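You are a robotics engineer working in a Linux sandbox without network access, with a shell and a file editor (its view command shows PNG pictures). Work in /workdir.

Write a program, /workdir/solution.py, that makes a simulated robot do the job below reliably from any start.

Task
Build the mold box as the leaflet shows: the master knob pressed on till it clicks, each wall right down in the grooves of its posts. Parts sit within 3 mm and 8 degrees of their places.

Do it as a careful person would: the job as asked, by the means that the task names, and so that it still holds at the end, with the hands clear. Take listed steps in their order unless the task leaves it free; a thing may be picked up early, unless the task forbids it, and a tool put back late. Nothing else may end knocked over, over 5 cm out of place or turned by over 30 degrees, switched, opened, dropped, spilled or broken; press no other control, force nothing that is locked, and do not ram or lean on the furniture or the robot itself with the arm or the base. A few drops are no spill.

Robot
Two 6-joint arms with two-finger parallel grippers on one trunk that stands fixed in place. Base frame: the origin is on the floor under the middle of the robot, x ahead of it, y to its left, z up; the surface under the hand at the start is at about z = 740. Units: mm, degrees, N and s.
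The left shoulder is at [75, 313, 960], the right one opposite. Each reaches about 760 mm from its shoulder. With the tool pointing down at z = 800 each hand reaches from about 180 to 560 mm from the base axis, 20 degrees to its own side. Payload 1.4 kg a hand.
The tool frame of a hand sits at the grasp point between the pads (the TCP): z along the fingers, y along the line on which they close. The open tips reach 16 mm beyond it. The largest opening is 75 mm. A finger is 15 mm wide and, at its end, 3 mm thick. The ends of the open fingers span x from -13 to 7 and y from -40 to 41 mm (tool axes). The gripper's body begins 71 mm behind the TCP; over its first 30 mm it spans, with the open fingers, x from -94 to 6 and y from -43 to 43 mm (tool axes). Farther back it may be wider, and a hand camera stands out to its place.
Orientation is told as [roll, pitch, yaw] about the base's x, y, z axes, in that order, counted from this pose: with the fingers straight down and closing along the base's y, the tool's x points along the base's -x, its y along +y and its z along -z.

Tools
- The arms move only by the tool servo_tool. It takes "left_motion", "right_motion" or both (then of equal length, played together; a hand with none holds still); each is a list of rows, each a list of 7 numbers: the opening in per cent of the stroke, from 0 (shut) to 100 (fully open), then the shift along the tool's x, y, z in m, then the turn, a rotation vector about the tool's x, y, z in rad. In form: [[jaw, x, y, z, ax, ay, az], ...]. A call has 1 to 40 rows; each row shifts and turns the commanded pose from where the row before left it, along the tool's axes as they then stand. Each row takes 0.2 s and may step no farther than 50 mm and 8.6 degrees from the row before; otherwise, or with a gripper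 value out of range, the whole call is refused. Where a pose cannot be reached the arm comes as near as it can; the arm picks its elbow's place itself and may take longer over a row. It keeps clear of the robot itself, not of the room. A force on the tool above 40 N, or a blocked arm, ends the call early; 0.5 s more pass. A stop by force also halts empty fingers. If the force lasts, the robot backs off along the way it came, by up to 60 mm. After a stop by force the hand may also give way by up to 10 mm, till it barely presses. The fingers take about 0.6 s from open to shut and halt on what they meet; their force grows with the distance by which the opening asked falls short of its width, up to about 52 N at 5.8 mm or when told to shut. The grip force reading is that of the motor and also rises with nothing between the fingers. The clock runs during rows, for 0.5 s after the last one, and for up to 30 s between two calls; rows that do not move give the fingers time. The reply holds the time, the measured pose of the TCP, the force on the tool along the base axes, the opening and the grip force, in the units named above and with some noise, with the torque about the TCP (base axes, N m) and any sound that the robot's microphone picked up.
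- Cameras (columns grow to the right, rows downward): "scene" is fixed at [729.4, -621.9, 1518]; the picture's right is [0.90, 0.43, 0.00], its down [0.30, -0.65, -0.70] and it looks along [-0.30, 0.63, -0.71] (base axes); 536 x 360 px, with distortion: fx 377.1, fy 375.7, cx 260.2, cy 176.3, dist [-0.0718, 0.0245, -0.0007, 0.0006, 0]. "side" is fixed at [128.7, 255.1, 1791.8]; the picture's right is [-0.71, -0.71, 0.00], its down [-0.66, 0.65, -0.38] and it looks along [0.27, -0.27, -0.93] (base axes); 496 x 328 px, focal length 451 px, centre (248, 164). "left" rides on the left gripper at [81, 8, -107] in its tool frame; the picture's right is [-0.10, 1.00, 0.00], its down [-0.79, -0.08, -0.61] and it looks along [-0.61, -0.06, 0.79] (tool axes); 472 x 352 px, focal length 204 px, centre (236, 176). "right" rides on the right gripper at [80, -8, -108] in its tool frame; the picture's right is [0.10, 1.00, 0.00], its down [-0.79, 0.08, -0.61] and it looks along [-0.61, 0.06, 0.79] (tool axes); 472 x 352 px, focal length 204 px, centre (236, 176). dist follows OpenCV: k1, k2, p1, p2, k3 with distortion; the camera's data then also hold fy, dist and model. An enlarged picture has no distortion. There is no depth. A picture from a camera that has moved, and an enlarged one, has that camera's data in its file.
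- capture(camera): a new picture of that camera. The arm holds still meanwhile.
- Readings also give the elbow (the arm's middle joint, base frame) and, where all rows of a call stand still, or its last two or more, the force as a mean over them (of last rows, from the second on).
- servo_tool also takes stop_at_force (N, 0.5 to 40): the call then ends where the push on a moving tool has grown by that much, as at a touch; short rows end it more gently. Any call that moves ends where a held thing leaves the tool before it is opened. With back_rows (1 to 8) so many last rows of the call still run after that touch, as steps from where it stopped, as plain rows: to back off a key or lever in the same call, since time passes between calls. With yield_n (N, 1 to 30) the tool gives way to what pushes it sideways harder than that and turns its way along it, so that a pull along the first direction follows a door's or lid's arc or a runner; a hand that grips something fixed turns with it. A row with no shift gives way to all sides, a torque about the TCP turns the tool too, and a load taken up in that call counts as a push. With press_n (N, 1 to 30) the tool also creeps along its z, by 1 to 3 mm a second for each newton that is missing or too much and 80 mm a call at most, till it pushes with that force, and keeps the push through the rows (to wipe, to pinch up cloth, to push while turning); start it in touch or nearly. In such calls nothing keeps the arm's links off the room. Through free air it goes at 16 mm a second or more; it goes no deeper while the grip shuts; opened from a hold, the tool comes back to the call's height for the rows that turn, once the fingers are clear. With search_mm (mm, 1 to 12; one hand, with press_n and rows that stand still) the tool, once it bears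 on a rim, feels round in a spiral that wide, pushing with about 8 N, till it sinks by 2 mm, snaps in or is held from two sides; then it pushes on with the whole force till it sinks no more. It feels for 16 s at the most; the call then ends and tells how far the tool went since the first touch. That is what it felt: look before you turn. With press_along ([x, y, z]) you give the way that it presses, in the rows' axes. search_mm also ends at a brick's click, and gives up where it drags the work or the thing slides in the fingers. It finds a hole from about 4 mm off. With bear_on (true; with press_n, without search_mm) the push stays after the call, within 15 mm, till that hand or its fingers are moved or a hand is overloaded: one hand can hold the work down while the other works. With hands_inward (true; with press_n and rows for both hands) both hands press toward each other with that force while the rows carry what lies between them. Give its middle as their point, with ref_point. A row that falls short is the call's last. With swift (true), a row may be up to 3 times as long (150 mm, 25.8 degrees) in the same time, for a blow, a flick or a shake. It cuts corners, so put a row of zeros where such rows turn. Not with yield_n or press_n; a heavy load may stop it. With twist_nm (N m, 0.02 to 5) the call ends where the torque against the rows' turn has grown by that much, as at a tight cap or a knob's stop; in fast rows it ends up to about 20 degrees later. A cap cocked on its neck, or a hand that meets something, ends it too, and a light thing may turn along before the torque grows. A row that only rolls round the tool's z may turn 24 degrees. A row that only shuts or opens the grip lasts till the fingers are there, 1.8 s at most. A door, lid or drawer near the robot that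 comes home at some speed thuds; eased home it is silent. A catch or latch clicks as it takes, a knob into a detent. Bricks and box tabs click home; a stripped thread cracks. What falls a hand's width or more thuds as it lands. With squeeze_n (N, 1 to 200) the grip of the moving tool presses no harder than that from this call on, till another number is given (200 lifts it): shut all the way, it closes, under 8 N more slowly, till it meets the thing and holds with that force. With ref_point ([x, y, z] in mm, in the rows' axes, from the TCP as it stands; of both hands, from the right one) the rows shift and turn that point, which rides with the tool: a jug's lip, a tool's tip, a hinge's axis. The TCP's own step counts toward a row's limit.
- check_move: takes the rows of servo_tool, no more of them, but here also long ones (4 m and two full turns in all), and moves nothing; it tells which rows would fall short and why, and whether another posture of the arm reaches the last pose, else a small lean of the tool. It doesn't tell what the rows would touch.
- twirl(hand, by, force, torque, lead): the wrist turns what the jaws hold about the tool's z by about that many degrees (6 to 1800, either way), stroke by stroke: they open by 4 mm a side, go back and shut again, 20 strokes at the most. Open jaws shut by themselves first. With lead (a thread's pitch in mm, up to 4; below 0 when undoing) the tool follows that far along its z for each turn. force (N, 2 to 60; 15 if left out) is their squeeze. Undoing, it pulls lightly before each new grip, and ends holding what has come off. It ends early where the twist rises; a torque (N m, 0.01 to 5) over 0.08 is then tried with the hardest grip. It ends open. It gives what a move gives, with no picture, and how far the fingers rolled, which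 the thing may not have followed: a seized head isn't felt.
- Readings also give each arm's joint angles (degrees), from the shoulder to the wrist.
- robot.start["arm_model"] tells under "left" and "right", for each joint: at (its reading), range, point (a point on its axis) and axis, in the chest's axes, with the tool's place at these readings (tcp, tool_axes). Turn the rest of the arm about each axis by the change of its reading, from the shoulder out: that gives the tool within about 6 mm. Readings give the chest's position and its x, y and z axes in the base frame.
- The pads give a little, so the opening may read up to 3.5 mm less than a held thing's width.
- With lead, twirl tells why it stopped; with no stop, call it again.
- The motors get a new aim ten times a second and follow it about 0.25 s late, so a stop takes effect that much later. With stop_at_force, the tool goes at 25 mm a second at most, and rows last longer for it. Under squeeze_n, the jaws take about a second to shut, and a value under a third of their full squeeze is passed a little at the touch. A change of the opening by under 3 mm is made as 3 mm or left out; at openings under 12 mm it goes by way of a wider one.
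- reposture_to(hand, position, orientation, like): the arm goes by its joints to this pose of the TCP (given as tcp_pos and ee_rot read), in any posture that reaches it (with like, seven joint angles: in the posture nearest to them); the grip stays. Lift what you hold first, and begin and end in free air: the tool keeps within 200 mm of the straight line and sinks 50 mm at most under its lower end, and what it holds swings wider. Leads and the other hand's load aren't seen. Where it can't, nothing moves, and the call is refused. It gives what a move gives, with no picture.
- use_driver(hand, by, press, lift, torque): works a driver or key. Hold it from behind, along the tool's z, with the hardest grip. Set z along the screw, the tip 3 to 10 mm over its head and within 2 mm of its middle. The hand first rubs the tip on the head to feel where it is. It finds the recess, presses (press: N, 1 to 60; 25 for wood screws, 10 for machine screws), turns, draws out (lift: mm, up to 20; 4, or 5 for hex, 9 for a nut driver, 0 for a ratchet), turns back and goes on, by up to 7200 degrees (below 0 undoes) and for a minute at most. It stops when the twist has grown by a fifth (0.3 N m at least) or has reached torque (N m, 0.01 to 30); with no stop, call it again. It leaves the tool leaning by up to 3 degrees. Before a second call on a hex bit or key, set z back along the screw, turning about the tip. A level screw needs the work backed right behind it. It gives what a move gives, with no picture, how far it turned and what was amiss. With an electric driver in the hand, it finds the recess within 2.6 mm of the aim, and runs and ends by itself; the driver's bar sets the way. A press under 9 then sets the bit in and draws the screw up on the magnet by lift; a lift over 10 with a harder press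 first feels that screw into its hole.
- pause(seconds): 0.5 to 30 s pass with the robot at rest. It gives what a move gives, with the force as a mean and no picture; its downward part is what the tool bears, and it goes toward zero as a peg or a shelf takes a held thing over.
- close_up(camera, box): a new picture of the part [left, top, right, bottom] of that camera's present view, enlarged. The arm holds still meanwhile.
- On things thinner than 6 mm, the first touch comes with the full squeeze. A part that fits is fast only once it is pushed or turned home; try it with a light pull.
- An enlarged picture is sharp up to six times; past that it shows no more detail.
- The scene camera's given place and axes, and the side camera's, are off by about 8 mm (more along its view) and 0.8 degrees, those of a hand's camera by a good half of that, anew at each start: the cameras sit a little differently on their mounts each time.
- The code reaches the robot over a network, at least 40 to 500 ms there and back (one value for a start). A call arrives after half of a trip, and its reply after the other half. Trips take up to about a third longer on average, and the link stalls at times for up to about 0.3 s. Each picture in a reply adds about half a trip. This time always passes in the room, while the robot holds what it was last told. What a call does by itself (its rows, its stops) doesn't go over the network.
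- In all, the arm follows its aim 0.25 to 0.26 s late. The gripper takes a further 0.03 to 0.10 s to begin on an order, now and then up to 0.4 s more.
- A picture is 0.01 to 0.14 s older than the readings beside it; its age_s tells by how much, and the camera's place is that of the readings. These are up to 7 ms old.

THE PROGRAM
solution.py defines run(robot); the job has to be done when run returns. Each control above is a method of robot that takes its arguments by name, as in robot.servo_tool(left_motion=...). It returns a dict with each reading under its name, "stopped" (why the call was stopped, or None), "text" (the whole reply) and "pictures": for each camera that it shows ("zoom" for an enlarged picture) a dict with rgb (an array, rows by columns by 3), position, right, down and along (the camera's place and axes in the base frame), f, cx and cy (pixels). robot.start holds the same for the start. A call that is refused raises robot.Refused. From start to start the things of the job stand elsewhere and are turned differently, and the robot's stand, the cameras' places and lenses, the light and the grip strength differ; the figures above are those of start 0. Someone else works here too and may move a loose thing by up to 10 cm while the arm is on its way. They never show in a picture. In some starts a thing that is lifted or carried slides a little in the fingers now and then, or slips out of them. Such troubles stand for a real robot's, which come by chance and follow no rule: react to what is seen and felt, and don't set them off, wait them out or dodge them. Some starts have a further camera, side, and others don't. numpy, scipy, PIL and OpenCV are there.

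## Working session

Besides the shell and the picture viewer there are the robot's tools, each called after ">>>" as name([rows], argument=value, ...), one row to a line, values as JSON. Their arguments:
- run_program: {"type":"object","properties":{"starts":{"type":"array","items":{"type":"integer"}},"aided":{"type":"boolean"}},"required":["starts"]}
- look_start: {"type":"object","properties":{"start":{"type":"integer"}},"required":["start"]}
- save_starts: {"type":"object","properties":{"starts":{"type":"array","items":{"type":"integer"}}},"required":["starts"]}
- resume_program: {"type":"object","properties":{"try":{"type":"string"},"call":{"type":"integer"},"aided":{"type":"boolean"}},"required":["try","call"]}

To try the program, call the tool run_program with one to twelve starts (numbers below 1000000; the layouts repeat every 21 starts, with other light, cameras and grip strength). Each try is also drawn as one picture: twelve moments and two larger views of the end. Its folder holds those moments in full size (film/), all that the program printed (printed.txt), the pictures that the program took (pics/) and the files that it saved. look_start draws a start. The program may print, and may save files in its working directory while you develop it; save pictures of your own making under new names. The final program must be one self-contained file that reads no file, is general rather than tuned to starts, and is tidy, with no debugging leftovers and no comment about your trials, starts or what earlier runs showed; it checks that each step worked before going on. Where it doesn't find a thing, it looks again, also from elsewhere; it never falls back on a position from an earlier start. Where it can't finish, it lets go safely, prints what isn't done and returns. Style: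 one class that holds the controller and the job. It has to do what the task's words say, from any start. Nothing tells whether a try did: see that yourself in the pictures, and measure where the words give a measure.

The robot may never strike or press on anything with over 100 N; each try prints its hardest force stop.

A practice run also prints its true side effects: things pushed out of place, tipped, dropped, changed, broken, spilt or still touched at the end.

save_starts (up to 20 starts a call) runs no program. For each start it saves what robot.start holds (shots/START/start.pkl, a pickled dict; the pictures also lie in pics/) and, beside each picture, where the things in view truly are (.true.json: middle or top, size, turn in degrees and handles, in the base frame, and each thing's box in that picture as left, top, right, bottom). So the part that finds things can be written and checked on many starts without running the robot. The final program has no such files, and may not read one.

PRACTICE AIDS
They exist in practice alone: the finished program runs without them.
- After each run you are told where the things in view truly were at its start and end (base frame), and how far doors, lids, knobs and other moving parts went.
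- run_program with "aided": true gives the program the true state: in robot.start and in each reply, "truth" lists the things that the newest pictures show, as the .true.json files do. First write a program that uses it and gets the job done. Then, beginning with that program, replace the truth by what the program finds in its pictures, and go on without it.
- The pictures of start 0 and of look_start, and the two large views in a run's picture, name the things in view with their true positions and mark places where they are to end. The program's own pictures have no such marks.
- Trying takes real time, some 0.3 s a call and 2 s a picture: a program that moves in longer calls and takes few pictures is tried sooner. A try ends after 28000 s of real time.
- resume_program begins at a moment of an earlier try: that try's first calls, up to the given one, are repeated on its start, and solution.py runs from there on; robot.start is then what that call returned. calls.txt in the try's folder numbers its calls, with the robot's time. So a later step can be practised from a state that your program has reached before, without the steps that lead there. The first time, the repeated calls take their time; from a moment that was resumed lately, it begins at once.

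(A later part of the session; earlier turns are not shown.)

```bash
cd /workdir && cmp solution.py tmp/final_v2.py && echo same; ls runs | tail -20; wc -l src/*.py solution.py; cat src/k_place.py
```

```text
same
048_start349
048_start350
048_start351
049_start352
049_start353
049_start354
049_start355
049_start356
049_start357
049_start358
049_start359
049_start360
049_start373
049_start375
049_start376
050_start350
050_start354
050_start357
050_start373
050_start376
   196 src/a_geom.py
    81 src/b_arm.py
   286 src/c_vision.py
   230 src/d_models.py
   261 src/e_control.py
   160 src/f_see.py
   141 src/g_map.py
   131 src/h_plan.py
    52 src/i_hand.py
   120 src/j_pick.py
   300 src/k_place.py
    98 src/z_run.py
  2021 solution.py
  4077 total

    # -- Seeing the work on the plate ---------------------------------------

    def watch(self, arm, seat, entry):
        """Brings the other hand to where it sees a part's entry from the side."""
        watcher, kind = self.other(arm), arm.held.kind
        target = shifted(seat, UP * entry)
        tool = self.carrying(arm, target)
        limbs = [limb for z in (0, 40, -entry) for limb in self.limbs(arm, shifted(tool, UP * z))]
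        opaque = [placed(other.shape, pose) for other, pose in self.obstacles() + limbs[1:3]
                  if other not in WALLS]
        screens = joined([placed(hand_shape(self.opening(arm)), tool)] + opaque)
        corners = apply(target, [(x * kind.high[0], 0, z) for x in (-0.8, 0.8) for z in (2, 15)])
        points, options = np.vstack(hand_points(FULL_OPENING)), []
        for yaw, tilt, distance in product(range(-150, 151, 15), (0, 15, 30, 45), (270, 330, 400)):
            pose = self.viewpoint(watcher, target[:3, 3], yaw, tilt, distance)
            if pose is not None:
                eye = apply(pose, watcher.mount[:3, 3])
                facing = abs((eye - target[:3, 3]) @ tool[:3, 1]) / distance
                room = self.clearance(points, pose[None], self.obstacles() + limbs, 70)[0]
                if room > 35:
                    options.append((facing + room / 200 - distance / 1000
                                    - hidden(corners, eye, screens.solids).mean(), pose))
        log("watch", len(options), max([o[0] for o in options] + [-9]))  # DBG
        for _, pose in sorted(options, key=lambda option: -option[0])[:5]:
            if self.way(watcher, pose):
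                self.fly(watcher, pose)
                return

    def sight_site(self, points, *without):
        """The hands' views of the points, each camera placed by the plate and what stands on it."""
        things, shape = self.assembly(self.plate, *without)
        views = {}
        for arm in self.arms:
            if np.linalg.norm(apply(self.tool(arm), arm.mount[:3, 3]) - points.mean(axis=0)) > 450:
                continue
            view = self.look(arm, points)
            screens = self.screens(arm, view, *things)
            fit = fit_about(view, shape, self.plate.pose, screens)
            show("site", view, shape, fit, screens)  # DBG
            log("site", arm.name, difference(fit.pose, self.plate.pose) * [1, 1, 1, 57.3, 57.3, 57.3], round(fit.support, 2), fit.count, level=1)  # DBG
            if fit.support > 0.5 and fit.count > 60:
                views[arm.name] = anchored(view, fit.pose, self.plate.pose)
        return views

    def seen_tool(self, arm, views):
        """Where a tool is by its camera's view of the plate."""
        if arm.name not in views:
            raise Setback(f"the {arm.name} hand does not see the plate")
        return views[arm.name].pose @ inverse(self.mount(arm))

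    def sight_held(self, arm):
        """Where the part in a hand truly is over the plate."""
        thing, below = arm.held, shifted(self.tool(arm) @ arm.hold, UP * -15)
        views = self.sight_site(around(thing.kind, below, 25))
        tool = self.seen_tool(arm, views)
        screens = self.screens(arm, views[arm.name], thing)
        fit = self.fit_held(arm, list(views.values()), tool, screens)
        for view in views.values(): show("both", view, thing.kind.shape, fit, screens)  # DBG
        log("both", difference(inverse(tool) @ fit.pose, arm.hold) * [1, 1, 1, 57.3, 57.3, 57.3], difference(inverse(tool) @ fit.pose, squared(inverse(tool) @ fit.pose, thing.kind))[[1, 3, 5]] * [1, 57.3, 57.3], round(fit.support, 2), fit.count, len(views))  # DBG
        if fit.support < 0.55:
            raise Setback(f"the {thing.kind.name} in the hand is not seen well")
        arm.hold = inverse(tool) @ fit.pose
        return fit.pose

    def feel_seat(self, arm, seat):
        """The seat, where the readings of the arm that holds its part would have it."""
        pose = self.sight_held(arm)
        if arm.held.kind is KNOB:
            seat = upright(seat[:3, 3], yaw_of(pose))
        log("over", difference(inverse(seat) @ pose, np.eye(4)) * [1, 1, 1, 57.3, 57.3, 57.3])  # DBG
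        return self.tool(arm) @ arm.hold @ inverse(pose) @ seat

    def height_seen(self, thing):
        """How high a part on the plate stands over its seat, or None if it is not seen there."""
        kind, seat = thing.kind, self.place_of(thing)
        views = list(self.sight_site(around(kind, seat, 25), thing).values())
        hands = [placed(hand_shape(self.opening(arm)), self.tool(arm)) for arm in self.arms]
        screens = joined(hands + [self.scene(thing)])
        guesses = [shifted(seat, UP * z) for z in (0, 4, 8, 12, 18, 25, 32, 40)]
        fits = [fit_shape(views, kind.shape, guess, believed(guess, (1, 1, 3), 1.5), screens,
                          (6, 4, 3, 2, 2)) for guess in guesses]
        fit = max((fit for fit in fits if not topless(views, kind, fit.pose, screens)),
                  key=merit_of, default=None)
        if fit: [show("left", view, kind.shape, fit, screens) for view in views]  # DBG
        if fit: log("stands", kind.name, difference(fit.pose, seat) * [1, 1, 1, 57.3, 57.3, 57.3], round(fit.support, 2), fit.count, len(views))  # DBG
        if fit is None or fit.support < 0.5 or fit.count < 40:
            return None
        return fit.pose[2, 3] - seat[2, 3]

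    # -- Putting a part in its place ----------------------------------------

    def offset(self, arm, seat):
        """Where the held part's foot is, counted from a seat."""
        return (inverse(seat) @ self.tool(arm) @ arm.hold)[:3, 3]

    def carrying(self, arm, pose):
        """The tool's pose that puts the held part at a pose, tipped as it is to be."""
        return pose @ arm.lean @ inverse(arm.hold)

    def line_up(self, arm, seat, height):
        """Brings the held part to a height over its seat; returns the seat as the arm feels it."""
        felt = self.feel_seat(arm, seat)
        for attempt in range(3):
            goal = self.carrying(arm, shifted(felt, UP * height))
            self.come_down(arm, goal, afresh=attempt == 0)
            self.come_down(arm, goal)
            felt = self.feel_seat(arm, seat)
            if near(self.carrying(arm, shifted(felt, UP * height)), goal, 2, 2):
                break
        self.come_down(arm, self.carrying(arm, shifted(felt, UP * height)))
        return felt

    def bear(self, arm, seat, places, forces=((0, 0, 0),)):
        """Takes the held part's foot through places, or has it push with forces.

        These count from the seat, as does the place where the foot ends.
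        """
        self.send(arm, [self.aim_for(arm, self.carrying(arm, seat @ pose_of(place)),
                                     seat[:3, :3] @ force, apply(seat, place))
                        for place in places for force in np.array(forces, float)])
        log("bear", np.array(places[-1]), np.array(forces[-1]), self.offset(arm, seat), self.reply[arm.name + "_contact_force"])  # DBG
        return self.offset(arm, seat)

    def lower(self, arm, seat, top, bottom):
        """Takes the held part's foot slowly from one height over its seat to another."""
        heights = np.linspace(top, bottom, int(abs(top - bottom) / 2.5) + 2)[1:]
        return self.bear(arm, seat, heights[:, None] * UP)

    def enter(self, arm, seat, entry):
        """Lets the part down onto its rim, and slides it about there till it sinks."""
        now = self.lower(arm, seat, entry + 5, entry - 4)
        free = np.array([arm.held.kind not in WALLS or abs(now[0]) > 1.5, 1, 0])
        push, swell = 0.0, np.sin(np.linspace(0, np.pi, 13))[1:, None]
        for attempt in range(10):
            if now[2] < entry - 3.5 or np.hypot(*now[:2]) > 7:
                break
            target = np.array([np.cos(2.4 * attempt), np.sin(2.4 * attempt), 0]) * attempt / 8
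            way = (target - now) * free
            distance, before = np.linalg.norm(way), now
            now = self.bear(arm, seat, [target * free + UP * (entry - 1)],
                            swell * way / distance * push - 2.5 * UP)
            short = (now - before) @ way / distance < distance + 0.5
            push = max(push + (0.3 if short else -0.15), 1.0)

    def slide_down(self, arm, seat):
        """Slides a part that has entered down as far as it goes, with a wiggle at the end."""
        height, before = self.offset(arm, seat)[2], np.inf
        while 2 < height < before - 3:
            height, before = self.lower(arm, seat, height, max(height - 12, -1))[2], height
        turns = np.linspace(0, 4 * np.pi, 17)
        swell = np.sin(turns / 4)[:, None]
        self.bear(arm, seat, [UP * height], swell * np.c_[np.cos(turns), np.sin(turns), [-6] * 17])

    def snap_on(self, arm, seat):
        """Presses the knob ever harder till it clicks; the push leans as the arm bears it best."""
        outward = (seat[:3, 3] - arm.root[:3, 3]) * [1, 1, 0]
        way = seat[:3, :3].T @ (0.4 * outward / np.linalg.norm(outward) - UP)
        force = 0.0
        try:
            while not self.snapped and force < 45:
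                forces = np.linspace(force, max(force + 3, 12), 5)[1:]
                force = forces[-1]
                self.bear(arm, seat, [(0, 0, 0)], forces[:, None] * way)
            self.bear(arm, seat, [(0, 0, 0)], np.linspace(force, 0, 7)[1:, None] * way)
        except Setback:
            if not self.snapped:
                raise
        return self.snapped

    def insert(self, arm, site, seat):
        """Brings the held part right down on its seat; a tipped wall, well into its grooves."""
        kind = arm.held.kind
        for _ in range(4):
            self.snapped = False
            self.enter(arm, self.line_up(arm, seat, site.entry + 5), site.entry)
            for attempt in range(4):
                felt = self.feel_seat(arm, seat)
                foot = self.offset(arm, felt)
                if attempt == 0 and (foot[2] > site.entry - 2.5 or np.hypot(*foot[:2]) > 3.5):
                    break
                if kind is KNOB and foot[2] < 3.5:
                    if self.snap_on(arm, felt):
                        return
                    break
                if lean_of(arm.lean) > 0:
                    self.lower(arm, felt, foot[2], min(foot[2], site.entry - TIPPED_DEPTH))
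                    return
                if 0 < attempt and foot[2] < SEATED * attempt:
                    return
                self.slide_down(arm, felt)
            log("blocked", foot)  # DBG
            self.relax(arm)
            self.rise(arm, site.entry + 20 - foot[2])
        raise Setback(f"the {kind.name} does not go in")

    def let_go(self, arm):
        """Opens the jaws just clear of their part, and lifts the hand off it."""
        self.relax(arm)
        self.set_jaw(arm, self.opening(arm) + RELEASE_SPARE + 1)
        arm.held, arm.lean = None, np.eye(4)
        self.rise(arm, STAND_OFF)

    def set_down(self, arm, seat):
        """Stands the held part on the table."""
        thing, goal = arm.held, seat @ inverse(arm.hold)
        self.travel(arm, shifted(goal, UP * 25))
        self.settle(arm, shifted(goal, UP * 6), 1.5, afresh=True)
        self.send(arm, [self.aim_for(arm, shifted(goal, UP * z)) for z in (3, 0, -2, -4)])
        thing.pose, thing.on = seat, None
        self.let_go(arm)

    def place(self, arm):
        """Puts the held part on its site, or on the table to be taken anew."""
        thing, site, index = arm.held, arm.site, self.arms.index(arm)
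        goals = self.goals(site, thing)
        seat, arm.lean, _ = min(goals, key=lambda goal: goal.costs[index, arm.grasp])
        log("goal", thing.kind.name, seat[:3, 3], lean_of(arm.lean), _[index, arm.grasp])  # DBG
        self.misses.append((index, seat @ GRASPS[thing.kind].poses[arm.grasp]))
        if seat[2, 3] == TABLE:
            self.set_down(arm, seat)
        else:
            self.mount_part(arm, site, seat)
        self.misses.pop()

    def mount_part(self, arm, site, seat):
        """Carries the held part to the plate and fits it, with the other hand looking on."""
        thing = arm.held
        if thing.kind is KNOB:
            seat = turned(seat, yaw_of(GRASPS[KNOB].poses[arm.grasp] @ arm.hold))
        self.travel(arm, self.carrying(arm, shifted(seat, UP * (site.entry + 25))))
        self.watch(arm, seat, site.entry)
        self.insert(arm, site, seat)
        self.leave_on_site(arm)

    def leave_on_site(self, arm):
        """Maps the hand's part on its site, to be checked there, and lets go."""
        thing, pose = arm.held, inverse(self.plate.pose) @ self.tool(arm) @ arm.hold
        thing.pose = upright((0, 0, 0), yaw_of(pose)) if thing.kind is KNOB else arm.site.poses[0]
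        thing.on = self.plate
        self.unchecked.append(thing)
        self.let_go(arm)

    # -- Checking the work --------------------------------------------------

    def overlook(self, count):
        """Brings a hand to one of the views of the plate, a different one for each count."""
        spot = self.plate.pose[:3, 3] + UP * 25
        ways = ((0, 35), (45, 35), (-45, 35), (0, 15))
        views = [(arm, self.viewpoint(arm, spot, self.heading(arm, spot) + turn, tilt, 300))
                 for (turn, tilt), arm in product(ways, self.arms)]
        views = [(arm, pose) for arm, pose in views if pose is not None]
        if not views:
            raise Setback("no hand can look over the plate")
        self.travel(*views[count % len(views)])

    def tamp(self, thing, height):
        """Presses a part down with the shut fingers' tips; returns how high it then stands."""
        seat, top = self.place_of(thing), UP * thing.kind.high[2]
        ways = list(product((45, 70, 90, 110, 135, -45, -70, -90, -110, -135), range(0, 50, 5)))
        hands = np.array([pose_of(top, tool_axes(*way)) @ pose_of(-UP * FINGERTIP) for way in ways])
        free = self.room(seat @ hands, 0.0, self.obstacles(thing)) > 0
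        costs = np.array([self.strain(arm, seat @ hands) + [tilt / 8 for _, tilt in ways]
                          for arm in self.arms]) + np.where(free, 0, np.inf)
        index, way = np.unravel_index(costs.argmin(), costs.shape)
        if np.isinf(costs[index, way]):
            raise Setback(f"the top of the {thing.kind.name} cannot be reached")
        arm = self.arms[index]
        arm.hold, arm.jaw = inverse(hands[way]), 0.0
        self.travel(arm, self.carrying(arm, shifted(seat, UP * (height + 30))))
        tool = self.seen_tool(arm, self.sight_site(around(thing.kind, seat, 40), thing))
        felt = self.tool(arm) @ inverse(tool) @ seat
        self.settle(arm, self.carrying(arm, shifted(felt, UP * (height + 8))), 1.0, afresh=True)
        self.slide_down(arm, felt)
        if thing.kind is KNOB:
            self.snap_on(arm, felt)
        height = self.offset(arm, felt)[2]
        self.relax(arm)
        self.rise(arm, STAND_OFF)
        return height

    def home(self, thing, height):
        """Whether a part that stands so high over its seat is right down; the knob has to click."""
        return abs(height) < FLUSH and (self.snapped or thing.kind is not KNOB)

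    def check(self, thing):
        """Makes sure that a part stands right down on its seat, and presses it home if need be."""
        sightings = 0
        for count in range(1, 5):
            height = self.height_seen(thing)
            if height is not None:
                sightings += 1
                if self.home(thing, max(height, 0)) or (
                        sightings > 1 and self.home(thing, self.tamp(thing, height))):
                    self.unchecked.remove(thing)
                    return
            self.overlook(count)
        if not sightings:
            self.forget(thing)
        raise Setback(f"the {thing.kind.name} is not right down in its place")
```

```bash
cd /workdir && cat src/e_control.py src/b_arm.py src/h_plan.py
```

```text
# ---------------------------------------------------------------------------
# The controller and the job.
# ---------------------------------------------------------------------------

# An arm's errors: six joint offsets, six sags per N m, and a nudge of its camera about the TCP.
ERROR_MEAN = np.r_[np.zeros(6), np.radians([0, 0, 0.2, 0.1, 0.3, 0]), np.zeros(6)]
ERROR_SPREAD = np.r_[np.radians([2.5] * 6 + [0.01, 0.1, 0.1, 0.2, 0.3, 0.1]), [0.7] * 3,
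                     np.radians([0.5] * 3)]
MODEL_SPREAD = np.r_[[0.3] * 3, np.radians([0.08] * 3)]
BACKLASH = np.radians(0.1)
DEAD_BAND = np.radians([0.2, 0.45, 0.55, 0.5, 0.27, 0.3])
STIFFNESS = np.array([80.0, 80.0, 80.0, 10.0, 10.0, 10.0])
USUAL_TORQUES = np.array([0, 9.0, 5.0, 0.5, 0, 0])

PATIENCE, SETBACK_WEAR = 40, 3  # steps allowed for each part, and how many a setback counts for
SEATED, FLUSH = 2.0, 2.5  # how high over its seat a part may seem, in the hand and once let go
STAND_OFF = 50.0  # from how high over a part the hand comes down on it
PICK_SPARE, RELEASE_SPARE = 18.0, 12.0  # how much wider than a part the jaws open
REGRASP_COST = 3.0

# A thing's pose counts from the thing that it is on, if any.
Thing = make_dataclass("Thing", "kind pose on".split(), eq=False)

# Where an arm's camera saw the plate, with the arm's angles and the torques on its joints.
Sighting = namedtuple("Sighting", "arm angles torques plate noise")

# Where a held part goes next, how it is tipped there, and what each grasp costs from there on.
Goal = namedtuple("Goal", "seat lean costs")

Arm = make_dataclass("Arm", [
    "name", "side", "root",
    "errors",   # what its readings are off by
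    "learnt",   # whether these have been found
    "mount",    # its camera's pose on the tool
    "frame",    # that camera's whole view, as the robot tells it
    "grey",     # the table's colour to that camera
    "aim",      # the commanded pose
    "astray",   # whether a stop has left that in doubt
    "lead",     # how far each joint is commanded ahead, against its friction
    "jaw",      # the commanded opening
    "held",     # the thing in the hand
    "hold",     # that thing's pose in the tool
    "grasp",    # which of its grasps that is
    "site",     # where it is bound for
    "lean",     # how it is to be tipped there
], eq=False)


class Setback(Exception):
    """A step did not work."""


class MoldBox:
    """Builds the mold box with two soft arms, by what their hand cameras see."""

    def __init__(self, robot):
        self.robot, self.reply = robot, robot.start
        self.arms = [self.new_arm("right", -1), self.new_arm("left", 1)]
        self.failures = (Setback, robot.Refused, np.linalg.LinAlgError)
        self.things = [Thing(BEAM, pose_of(robot.start["chest position"]), None)]
        self.plate = None
        self.sightings = []
        self.misses = []  # the arms and tool poses that did not work
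        self.unchecked = []  # the parts on the plate that are yet to be seen right down
        self.snapped = False
        self.inspected = False

    def new_arm(self, name, side):
        start = self.robot.start
        chest = pose_of(start["chest position"], np.array(start["chest axes"]).T)
        x, y, _ = start["arm_model"][name]["point"][0]
        aim, camera = tool_pose(start, name), camera_pose(start["pictures"][name])
        mount, grey = inverse(aim) @ camera, np.full(3, 100.0)
        return Arm(name, side, root=upright(apply(chest, (x, y, 0))), errors=ERROR_MEAN.copy(),
                   learnt=False, mount=mount, frame=view_of(start["pictures"][name], mount, grey),
                   grey=grey, aim=aim, astray=False, lead=np.zeros(6), jaw=FULL_OPENING,
                   held=None, hold=None, grasp=None, site=None, lean=np.eye(4))

    # -- Where a hand is ----------------------------------------------------

    def reading(self, arm):
        return tool_pose(self.reply, arm.name)

    def opening(self, arm):
        return self.reply[arm.name + "_gripper_width"]

    def joint_errors(self, arm, angles):
        return arm.errors[:6] + arm.errors[6:12] * gravity_torques(arm.root, angles)

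    def tool(self, arm, reading=None):
        """The tool's true pose at a reading, by default the latest."""
        angles = backward(arm.root, self.reading(arm) if reading is None else reading)
        return forward(arm.root, angles + self.joint_errors(arm, angles))[0]

    def angles_for(self, arm, pose):
        """The motors' angles that put the tool at a true pose."""
        true = backward(arm.root, pose)
        return true - self.joint_errors(arm, true - arm.errors[:6])

    def mount(self, arm):
        """The camera's true pose on the tool."""
        return nudged(np.eye(4), arm.errors[12:]) @ arm.mount

    def calibrate(self):
        """Fits both arms' errors and the plate's place to all sightings of the plate."""
        size = len(ERROR_MEAN)
        for _ in range(3):
            information = np.diag(np.r_[ERROR_SPREAD, ERROR_SPREAD, 100, 100, 1] ** -2.0)
            pull = information @ np.r_[np.concatenate([ERROR_MEAN - arm.errors
                                                       for arm in self.arms]), 0, 0, 0]
            for seen in self.sightings:
                arm = self.arms[seen.arm]
                tool, points, axes = forward(
                    arm.root, seen.angles + arm.errors[:6] + arm.errors[6:12] * seen.torques)
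                plate = tool @ self.mount(arm) @ seen.plate
                miss = difference(self.plate.pose, plate)
                joints = np.c_[np.cross(axes, plate[:3, 3] - points), axes].T
                own = tool[:3, :3].T
                shifts = np.c_[own, np.zeros((3, 3))].T
                turns = np.c_[np.cross(own, plate[:3, 3] - tool[:3, 3]), own].T
                rates = np.zeros((6, len(pull)))
                rates[:, seen.arm * size:][:, :size] = np.c_[joints, joints * seen.torques,
                                                             shifts, turns]
                rates[[0, 1, 5], [-3, -2, -1]] = -1
                weight = np.linalg.inv(seen.noise + np.outer(joints[:, 0], joints[:, 0])
                                       * BACKLASH ** 2)
                information += rates.T @ weight @ rates
                pull += rates.T @ weight @ miss
            step = np.linalg.solve(information, pull)
            for index, arm in enumerate(self.arms):
                arm.errors = arm.errors + step[index * size:][:size]
            self.plate.pose = nudged(self.plate.pose, np.r_[step[-3:-1], 0, 0, 0, step[-1]])

    # -- Moving -------------------------------------------------------------

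    def send(self, arm, aims):
        """Plays a row for each aim, more for a long step; a stretched arm gets time to settle."""
        rows, ends = [], [arm.aim]
        stretched = backward(arm.root, aims[-1])[2] < EASY_STRETCH - 0.04
        for aim in aims + aims[-1:] * 5 * int(stretched):
            for end in line(arm.root, ends[-1], aim, 48.0, 8.0):
                step = inverse(ends[-1]) @ end
                row = np.round(np.r_[step[:3, 3] / 1000, rotation_vector(step[:3, :3])], 4)
                rows.append([100 * arm.jaw / FULL_OPENING] + row.tolist())
                ends.append(ends[-1] @ pose_of(1000 * row[:3], rotation(row[3:])))
        for first in range(0, len(rows), 40):
            self.reply = self.robot.servo_tool(**{arm.name + "_motion": rows[first:first + 40]})
            arm.aim = ends[first:first + 41][-1]
            self.snapped |= any(sound in self.reply["text"] for sound in ("snap", "click"))
            log("send", arm.name, len(rows), difference(self.reading(arm), arm.aim)[:3], self.reply[arm.name + "_contact_force"], self.reply["stopped"], level=1)  # DBG
            if remarks(self.reply): log("remark", remarks(self.reply))  # DBG
            if self.reply["stopped"]:
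                arm.aim, arm.astray = self.reading(arm), True
                raise Setback(f"the {arm.name} arm was {self.reply['stopped']}")

    def restate_aim(self, arm):
        """In free air, makes sure of the commanded pose, which a stop leaves in doubt."""
        aim = shifted(self.reading(arm), UP * 8)
        turn = Rotation.from_matrix(aim[:3, :3] @ TOOL_DOWN).as_euler("xyz", degrees=True)
        try:
            self.reply = self.robot.reposture_to(
                hand=arm.name, position=aim[:3, 3].tolist(), orientation=turn.tolist(),
                like=self.reply[arm.name + "_joint angles"])
        except self.robot.Refused:
            log("REFUSED")  # DBG
            return
        arm.aim, arm.astray = aim, False

    def set_jaw(self, arm, opening):
        arm.jaw = float(np.clip(opening, 0, FULL_OPENING))
        self.send(arm, [arm.aim] * 3)

    def obstacles(self, *without):
        """The things that no hand holds, but for those named."""
        without += tuple(arm.held for arm in self.arms)
        return [(thing.kind, self.place_of(thing)) for thing in self.things if thing not in without]

    def scene(self, *without):
        """The joint shape of these things."""
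        return joined(placed(kind.shape, pose) for kind, pose in self.obstacles(*without))

    def other(self, arm):
        return self.arms[1 - self.arms.index(arm)]

    def limbs(self, arm, tool):
        """An arm's hand, forearm and upper arm as obstacles, with its tool at a pose."""
        joints = forward(arm.root, backward(arm.root, tool))[1]
        links = [pose_of(first, Rotation.align_vectors([last - first], [UP])[0].as_matrix())
                 for first, last in zip(joints[1:3], joints[2:4])]
        return [(HAND, tool)] + [(LINK, link) for link in links]

    def place_of(self, thing):
        return self.place_of(thing.on) @ thing.pose if thing.on else thing.pose

    def clearance(self, points, poses, obstacles, enough=16.0):
        """For each pose of the points, how near they come to the table or an obstacle."""
        x, y, z = np.float32(np.swapaxes(poses[:, :3], 0, 1)) @ np.float32(ring(points, 1).T)
        nearest = np.minimum(z.min(axis=1) - TABLE, enough)
        for kind, pose in obstacles:
            corners = around(kind, pose, enough)
            low, high = corners.min(axis=0), corners.max(axis=0) + UP * PEG_HEIGHT * (kind is PLATE)
            close = np.nonzero((z < high[2]) & (x > low[0]) & (x < high[0])
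                               & (y > low[1]) & (y < high[1]))
            local = apply(inverse(pose), np.c_[x[close], y[close], z[close]])
            np.minimum.at(nearest, close[0], clearances(local, kind.shape.solids))
        return nearest

    def route(self, arm, stops):
        """True poses and aims along a way through the stops, by the joints."""
        angles = np.array([limited(self.angles_for(arm, stop), EASY_STRETCH) for stop in stops])
        path = []
        for first, last in zip(angles[:-1], angles[1:]):
            way = [forward(arm.root, between)[0] for between in np.linspace(first, last, 9)]
            longest = np.max([gap(*pair) for pair in zip(way[1:], way)], axis=0)
            count = int(8 * max(longest / [30.0, 6.0])) + 1
            path += list(np.linspace(first, last, count + 1)[1:])
        aims = [forward(arm.root, between)[0] for between in path]
        return np.array([self.tool(arm, aim) for aim in aims]), aims

    def travel(self, arm, goal):
        """Takes the hand, with what it holds, over everything to a pose in free air."""
        self.park(self.other(arm))
        self.fly(arm, goal)

    def way(self, arm, goal):
        """The aims of a free way to a pose, or None."""
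        nearest = forward(arm.root, limited(self.angles_for(arm, goal)))[0]
        if gap(self.tool(arm, nearest), goal)[0] > 15:
            return None
        start = self.tool(arm, arm.aim)
        points = np.vstack(hand_points(max(arm.jaw, self.opening(arm))))
        if arm.held:
            points = np.vstack([points, apply(arm.hold, lattice(arm.held.kind.low,
                                                                arm.held.kind.high, 12))])
        obstacles = self.obstacles() + self.limbs(self.other(arm), self.tool(self.other(arm)))
        margin = min(15.0, self.clearance(points, np.array([start, goal]), obstacles).min() - 1)
        ready = pose_of((380, 180 * arm.side, 960), tool_axes(0, 15))
        for detour, lift in product(([], [ready]), (0, 25, 50, 90, 140)):
            level = max(start[2, 3], goal[2, 3]) + lift
            high = [shifted(end, UP * min(level - end[2, 3], 40 + lift)) for end in (start, goal)]
            poses, aims = self.route(arm, [start, high[0], *detour, high[1], goal])
            if self.clearance(points, poses, obstacles).min() >= margin:
                return aims + aims[-1:]
        return None

    def fly(self, arm, goal):
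        """Takes the hand to a pose by a free way, with the other hand where it is."""
        if arm.astray:
            self.restate_aim(arm)
        aims = self.way(arm, goal)
        if aims is None:
            raise Setback(f"there is no free way for the {arm.name} hand")
        self.send(arm, aims)

    def park(self, arm):
        """Takes a hand aside, clear of the work."""
        aside = pose_of((280, 450 * arm.side, 980), tool_axes(0, 5))
        if gap(self.tool(arm), aside)[0] > 50:
            self.fly(arm, aside)

# ---------------------------------------------------------------------------
# An arm. Its six angles turn about z, y, y, y, x and z of its root, and are
# zero with the upper arm upright and the fingers straight down.
# ---------------------------------------------------------------------------

JOINT_AXES = np.eye(3)[[2, 1, 1, 1, 0, 2]]
JOINT_POINTS = np.array([[0, 0, 0], [20, 0, 0], [20, 0, 264], [265, 0, 324],
                         [265, 0, 250], [265, 0, 250]], float)
TOOL_AT_ZERO = pose_of((221, 0, 83.7), TOOL_DOWN)
WRIST_IN_TOOL = apply(inverse(TOOL_AT_ZERO), JOINT_POINTS[5])
JOINT_LIMITS = np.radians([[-140, -87, -68, -177, -87, -117], [140, 117, 84, -3, 87, 117]])
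STRAIGHT_ELBOW, EASY_STRETCH = np.radians([-76.2, -50.0])
LINK_WEIGHTS = np.array([12.0, 10.0, 13.0])


def tool_pose(reply, name):
    """A tool's pose as the motors tell it."""
    turn = Rotation.from_euler("xyz", reply[name + "_ee_rot"], degrees=True)
    return pose_of(reply[name + "_tcp_pos"], turn.as_matrix() @ TOOL_DOWN)


def forward(root, angles):
    """The tool's pose, and a point on each joint's axis with its direction."""
    pose, points, axes = root, [], []
    for point, axis, angle in zip(JOINT_POINTS, JOINT_AXES, angles):
        points.append(apply(pose, point))
        axes.append(pose[:3, :3] @ axis)
        turn = rotation(axis * angle)
        pose = pose @ pose_of(point - turn @ point, turn)
    return pose @ TOOL_AT_ZERO, np.array(points), np.array(axes)


def backward(root, poses):
    """The angles for each of the tool poses; out of reach, the arm is stretched."""
    local = inverse(root) @ poses
    wrist = local[..., :3, :3] @ WRIST_IN_TOOL + local[..., :3, 3]
    swing = np.arctan2(wrist[..., 1], wrist[..., 0])
    cos, sin = np.cos(swing)[..., None], np.sin(swing)[..., None]
    x, y, z = np.moveaxis(local[..., :3, :3] @ TOOL_DOWN, -2, 0)
    x, y = cos * x + sin * y, cos * y - sin * x
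    pitch = np.arctan2(x[..., 2], z[..., 2])
    roll = np.arcsin(np.clip(-y[..., 2], -1, 1))
    spin = np.arctan2(y[..., 0], y[..., 1])
    upper, fore, drop = np.diff(JOINT_POINTS[1:5], axis=0)
    out = np.hypot(wrist[..., 0], wrist[..., 1]) - JOINT_POINTS[1, 0] - drop[2] * np.sin(pitch)
    high = wrist[..., 2] - drop[2] * np.cos(pitch)
    a, b = np.linalg.norm(upper), np.linalg.norm(fore)
    bend = np.arccos(np.clip((out ** 2 + high ** 2 - a * a - b * b) / (2 * a * b), -1, 1))
    shoulder = np.arctan2(out, high) - np.arctan2(b * np.sin(bend), a + b * np.cos(bend))
    elbow = bend - np.arctan2(fore[0], fore[2])
    return np.stack([swing, shoulder, elbow, pitch - shoulder - elbow, roll, spin], axis=-1)


def leeway(angles):
    """How far, in degrees, the joints are from the nearest of their limits."""
    return np.degrees(np.minimum(angles - JOINT_LIMITS[0], JOINT_LIMITS[1] - angles).min(axis=-1))


def limited(angles, stretch=JOINT_LIMITS[0, 2]):
    """The angles within their limits; an arm that may stretch no farther points the same way."""
    excess = max(stretch - angles[2], 0)
    return np.clip(angles + excess * np.array([0, -0.49, 1, -0.51, 0, 0]), *JOINT_LIMITS)


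def line(root, start, end, mm, degrees):
    """Tool poses along a straight line, at most so far apart; closer where the arm is stretched."""
    elbows = np.maximum(backward(root, np.array([start, end]))[:, 2], JOINT_LIMITS[0, 2])
    gentle = np.ptp(18.0 ** 2 / np.degrees(elbows - STRAIGHT_ELBOW))
    count = int(max(gentle, *(gap(end, start) / np.array([mm, degrees])))) + 1
    step = difference(end, start)
    return [nudged(start, step * share) for share in np.linspace(0, 1, count + 1)[1:]]


def gravity_torques(root, angles):
    """Roughly what the links' weight puts on each joint, in N m."""
    tool, points, axes = forward(root, angles)
    middles = (points[1:4] + np.array([points[2], points[3], tool[:3, 3]])) / 2
    torques = np.cross(middles[None] - points[:, None], -UP) * LINK_WEIGHTS[:, None] / 1000
    carried = np.arange(3) >= np.minimum(np.arange(6) - 1, 2)[:, None]
    return np.einsum("jl,jlk,jk->j", carried, torques, axes)

    # -- Planning -----------------------------------------------------------

    def strain(self, arm, tools):
        """What speaks against each tool pose, and the way down to it; infinite out of reach."""
        raised = np.array([tools, tools + pose_of(UP * STAND_OFF) - np.eye(4)])
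        angles = backward(arm.root, raised) - arm.errors[:6] - arm.errors[6:12] * USUAL_TORQUES
        free = leeway(angles).min(axis=0)
        stretch = np.degrees(EASY_STRETCH - angles[..., 2].min(axis=0))
        camera = tools[:, :3, :3] @ arm.mount[:3, 3]
        steepness = np.degrees(np.arcsin(camera[:, 2] / np.linalg.norm(camera, axis=1)))
        cost = ((np.maximum(18 - free, 0) / 10) ** 2 + (np.maximum(stretch + 5, 0) / 7) ** 2
                + ((steepness - 35) / 30) ** 2)
        return np.where(free > 2, cost, np.inf)

    def grasp_costs(self, kind, poses, obstacles, spare):
        """The cost of each grasp by each arm, for each pose of a part, the jaws spare mm wider."""
        grasps = GRASPS[kind]
        tools = (poses[:, None] @ grasps.poses).reshape(-1, 4, 4)
        widths = np.tile(grasps.widths, len(poses))
        costs = np.array([self.strain(arm, tools) for arm in self.arms])
        for width in np.unique(widths):
            rows = np.flatnonzero(np.isfinite(costs).any(axis=0) & (widths == width))
            room = self.room(tools[rows], min(width + spare, FULL_OPENING), obstacles)
            costs[:, rows] += np.where(room > 1, (np.maximum(8 - room, 0) / 4) ** 2, np.inf)
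        return costs.reshape(2, len(poses), -1).transpose(1, 0, 2) + grasps.drawbacks / 2

    def blindness(self, kind, pose, thing):
        """By arm and grasp, the cost of a part at a pose being hidden from the hand's camera."""
        tools, solids = pose @ GRASPS[kind].poses, self.scene(thing).solids
        costs = np.zeros((2, len(tools)))
        for (index, arm), height in product(enumerate(self.arms), (0, STAND_OFF)):
            eyes = tools[:, :3, :3] @ arm.mount[:3, 3] + tools[:, :3, 3] + UP * height
            for point in apply(pose, kind.probes[0][::3]):
                costs[index] += 0.4 * hidden(eyes, point, solids)
        return costs

    def pick_costs(self, thing):
        """The cost of taking a thing, by lean, arm and grasp; more where it was missed before."""
        kind, pose = thing.kind, self.place_of(thing)
        leans, drawbacks = map(np.array, zip(*LEANS[:len(LEANS) if kind in WALLS else 1]))
        costs = self.grasp_costs(kind, pose @ leans, self.obstacles(thing), PICK_SPARE)
        if kind not in WALLS:
            costs += self.blindness(kind, pose, thing)
        return costs + drawbacks[:, None, None] + self.mistrust(kind, pose)

    def mistrust(self, kind, pose):
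        """By arm and grasp, the cost of trying again what did not work with a part at a pose."""
        tools = pose @ GRASPS[kind].poses
        costs = np.zeros((2, len(tools)))
        for index, tool in self.misses:
            alike = np.sum(tools[:, :3, :3] * tool[:3, :3], axis=(1, 2)) > 2.85
            costs[index] += 2 * alike * (np.linalg.norm(tools[:, :3, 3] - tool[:3, 3], axis=1) < 25)
        return costs

    def room(self, tools, opening, obstacles):
        """How much room the hand has at each pose and on its way down to it."""
        fingers, body = hand_points(opening)
        room = np.full(len(tools), np.inf)
        for points, margin, heights in ((body, 4, (0,)), (fingers, 0, (0, 20))):
            for height in heights:
                free = room > 0
                raised = tools[free] + pose_of(UP * height) - np.eye(4)
                nearest = self.clearance(points, raised, obstacles, 8 + margin)
                room[free] = np.minimum(room[free], nearest - margin)
        return room

    def stages(self, obstacles):
        """Upright poses on free spots of the table, where a part can be taken anew."""
        x, y = np.meshgrid(np.arange(330, 520, 30), np.arange(-360, 361, 30))
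        spots = np.c_[x.ravel(), y.ravel(), np.full(x.size, TABLE)]
        room = np.full(len(spots), 120.0)
        for kind, pose in obstacles:
            local = apply(inverse(pose), spots)[:, :2]
            outside = np.maximum(np.maximum(kind.low[:2] - local, local - kind.high[:2]), 0)
            room = np.minimum(room, np.linalg.norm(outside, axis=1))
        chosen = [spots[np.argmax(room - 0.15 * np.hypot(spots[:, 0] - 400, spots[:, 1] - y))]
                  for y in (-180, 0, 180)]
        return np.array([upright(spot, yaw) for spot in np.unique(chosen, axis=0)
                         for yaw in range(0, 360, 30)])

    def goals(self, site, thing=None):
        """Where a part that is bound for a site may go next."""
        kind, obstacles = site.kind, self.obstacles(thing)
        seats = self.plate.pose @ site.poses
        direct = self.grasp_costs(kind, seats, obstacles, RELEASE_SPARE)
        direct += [self.mistrust(kind, seat) for seat in seats]
        direct[..., GRASPS[kind].drawbacks >= PINCH] = np.inf
        if kind is POST:
            direct += self.blindness(kind, seats[0], thing)
        goals = [Goal(seat, np.eye(4), costs) for seat, costs in zip(seats, direct)]
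        if kind in WALLS:
            for seat, (lean, drawback) in product(seats, LEANS[1:]):
                entered = shifted(seat, UP * (site.entry - TIPPED_DEPTH)) @ lean
                costs = self.grasp_costs(kind, entered[None], obstacles, RELEASE_SPARE)
                goals.append(Goal(seat, lean, costs[0] + 2 * drawback))
            return goals
        stages = self.stages(obstacles)
        staged = self.grasp_costs(kind, stages, obstacles, PICK_SPARE)
        staged += [self.mistrust(kind, stage) for stage in stages]
        onward = (staged + direct.min(axis=0)).min(axis=(1, 2)) + REGRASP_COST
        return goals + [Goal(seat, np.eye(4), costs + more)
                        for seat, costs, more in zip(stages, staged, onward)]

    def plan(self, step):
        """Matches the loose parts to the empty sites; returns the best move for the step."""
        kind = step[0].kind
        sites = [site for other in STEPS for site in other
                 if site.kind is kind and not self.occupant(site)]
        loose = [thing for thing in self.known(kind) if thing.on is not self.plate]
        if not loose:
            raise Setback(f"no {kind.name} is to be seen")
        picks = np.array([self.pick_costs(thing).min(axis=0) for thing in loose])
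        onward = [np.min([goal.costs for goal in self.goals(site)], axis=0) for site in sites]
        costs = picks[:, None] + np.array(onward)
        due = np.array([any(site is other for other in step) for site in sites])
        table = np.minimum(costs.min(axis=(2, 3)), 1e3) * np.where(due, 1.1, 1) - 2e3 * due
        row, column = min(zip(*linear_sum_assignment(table)), key=table.__getitem__)
        arm, grasp = np.unravel_index(costs[row, column].argmin(), picks.shape[1:])
        log("plan", kind.name, costs[row, column].min(), self.arms[arm].name, grasp)  # DBG
        if np.isinf(costs[row, column, arm, grasp]):
            self.forget(loose[row].on or loose[row])
            raise Setback(f"no {kind.name} can be reached")
        return self.arms[arm], loose[row], grasp, sites[column]

    def occupant(self, site):
        """The part on a site, or None."""
        for thing in self.known(site.kind):
            if thing.on is self.plate and gap(thing.pose, site.poses[0])[0] < 10:
                return thing
        return None
```

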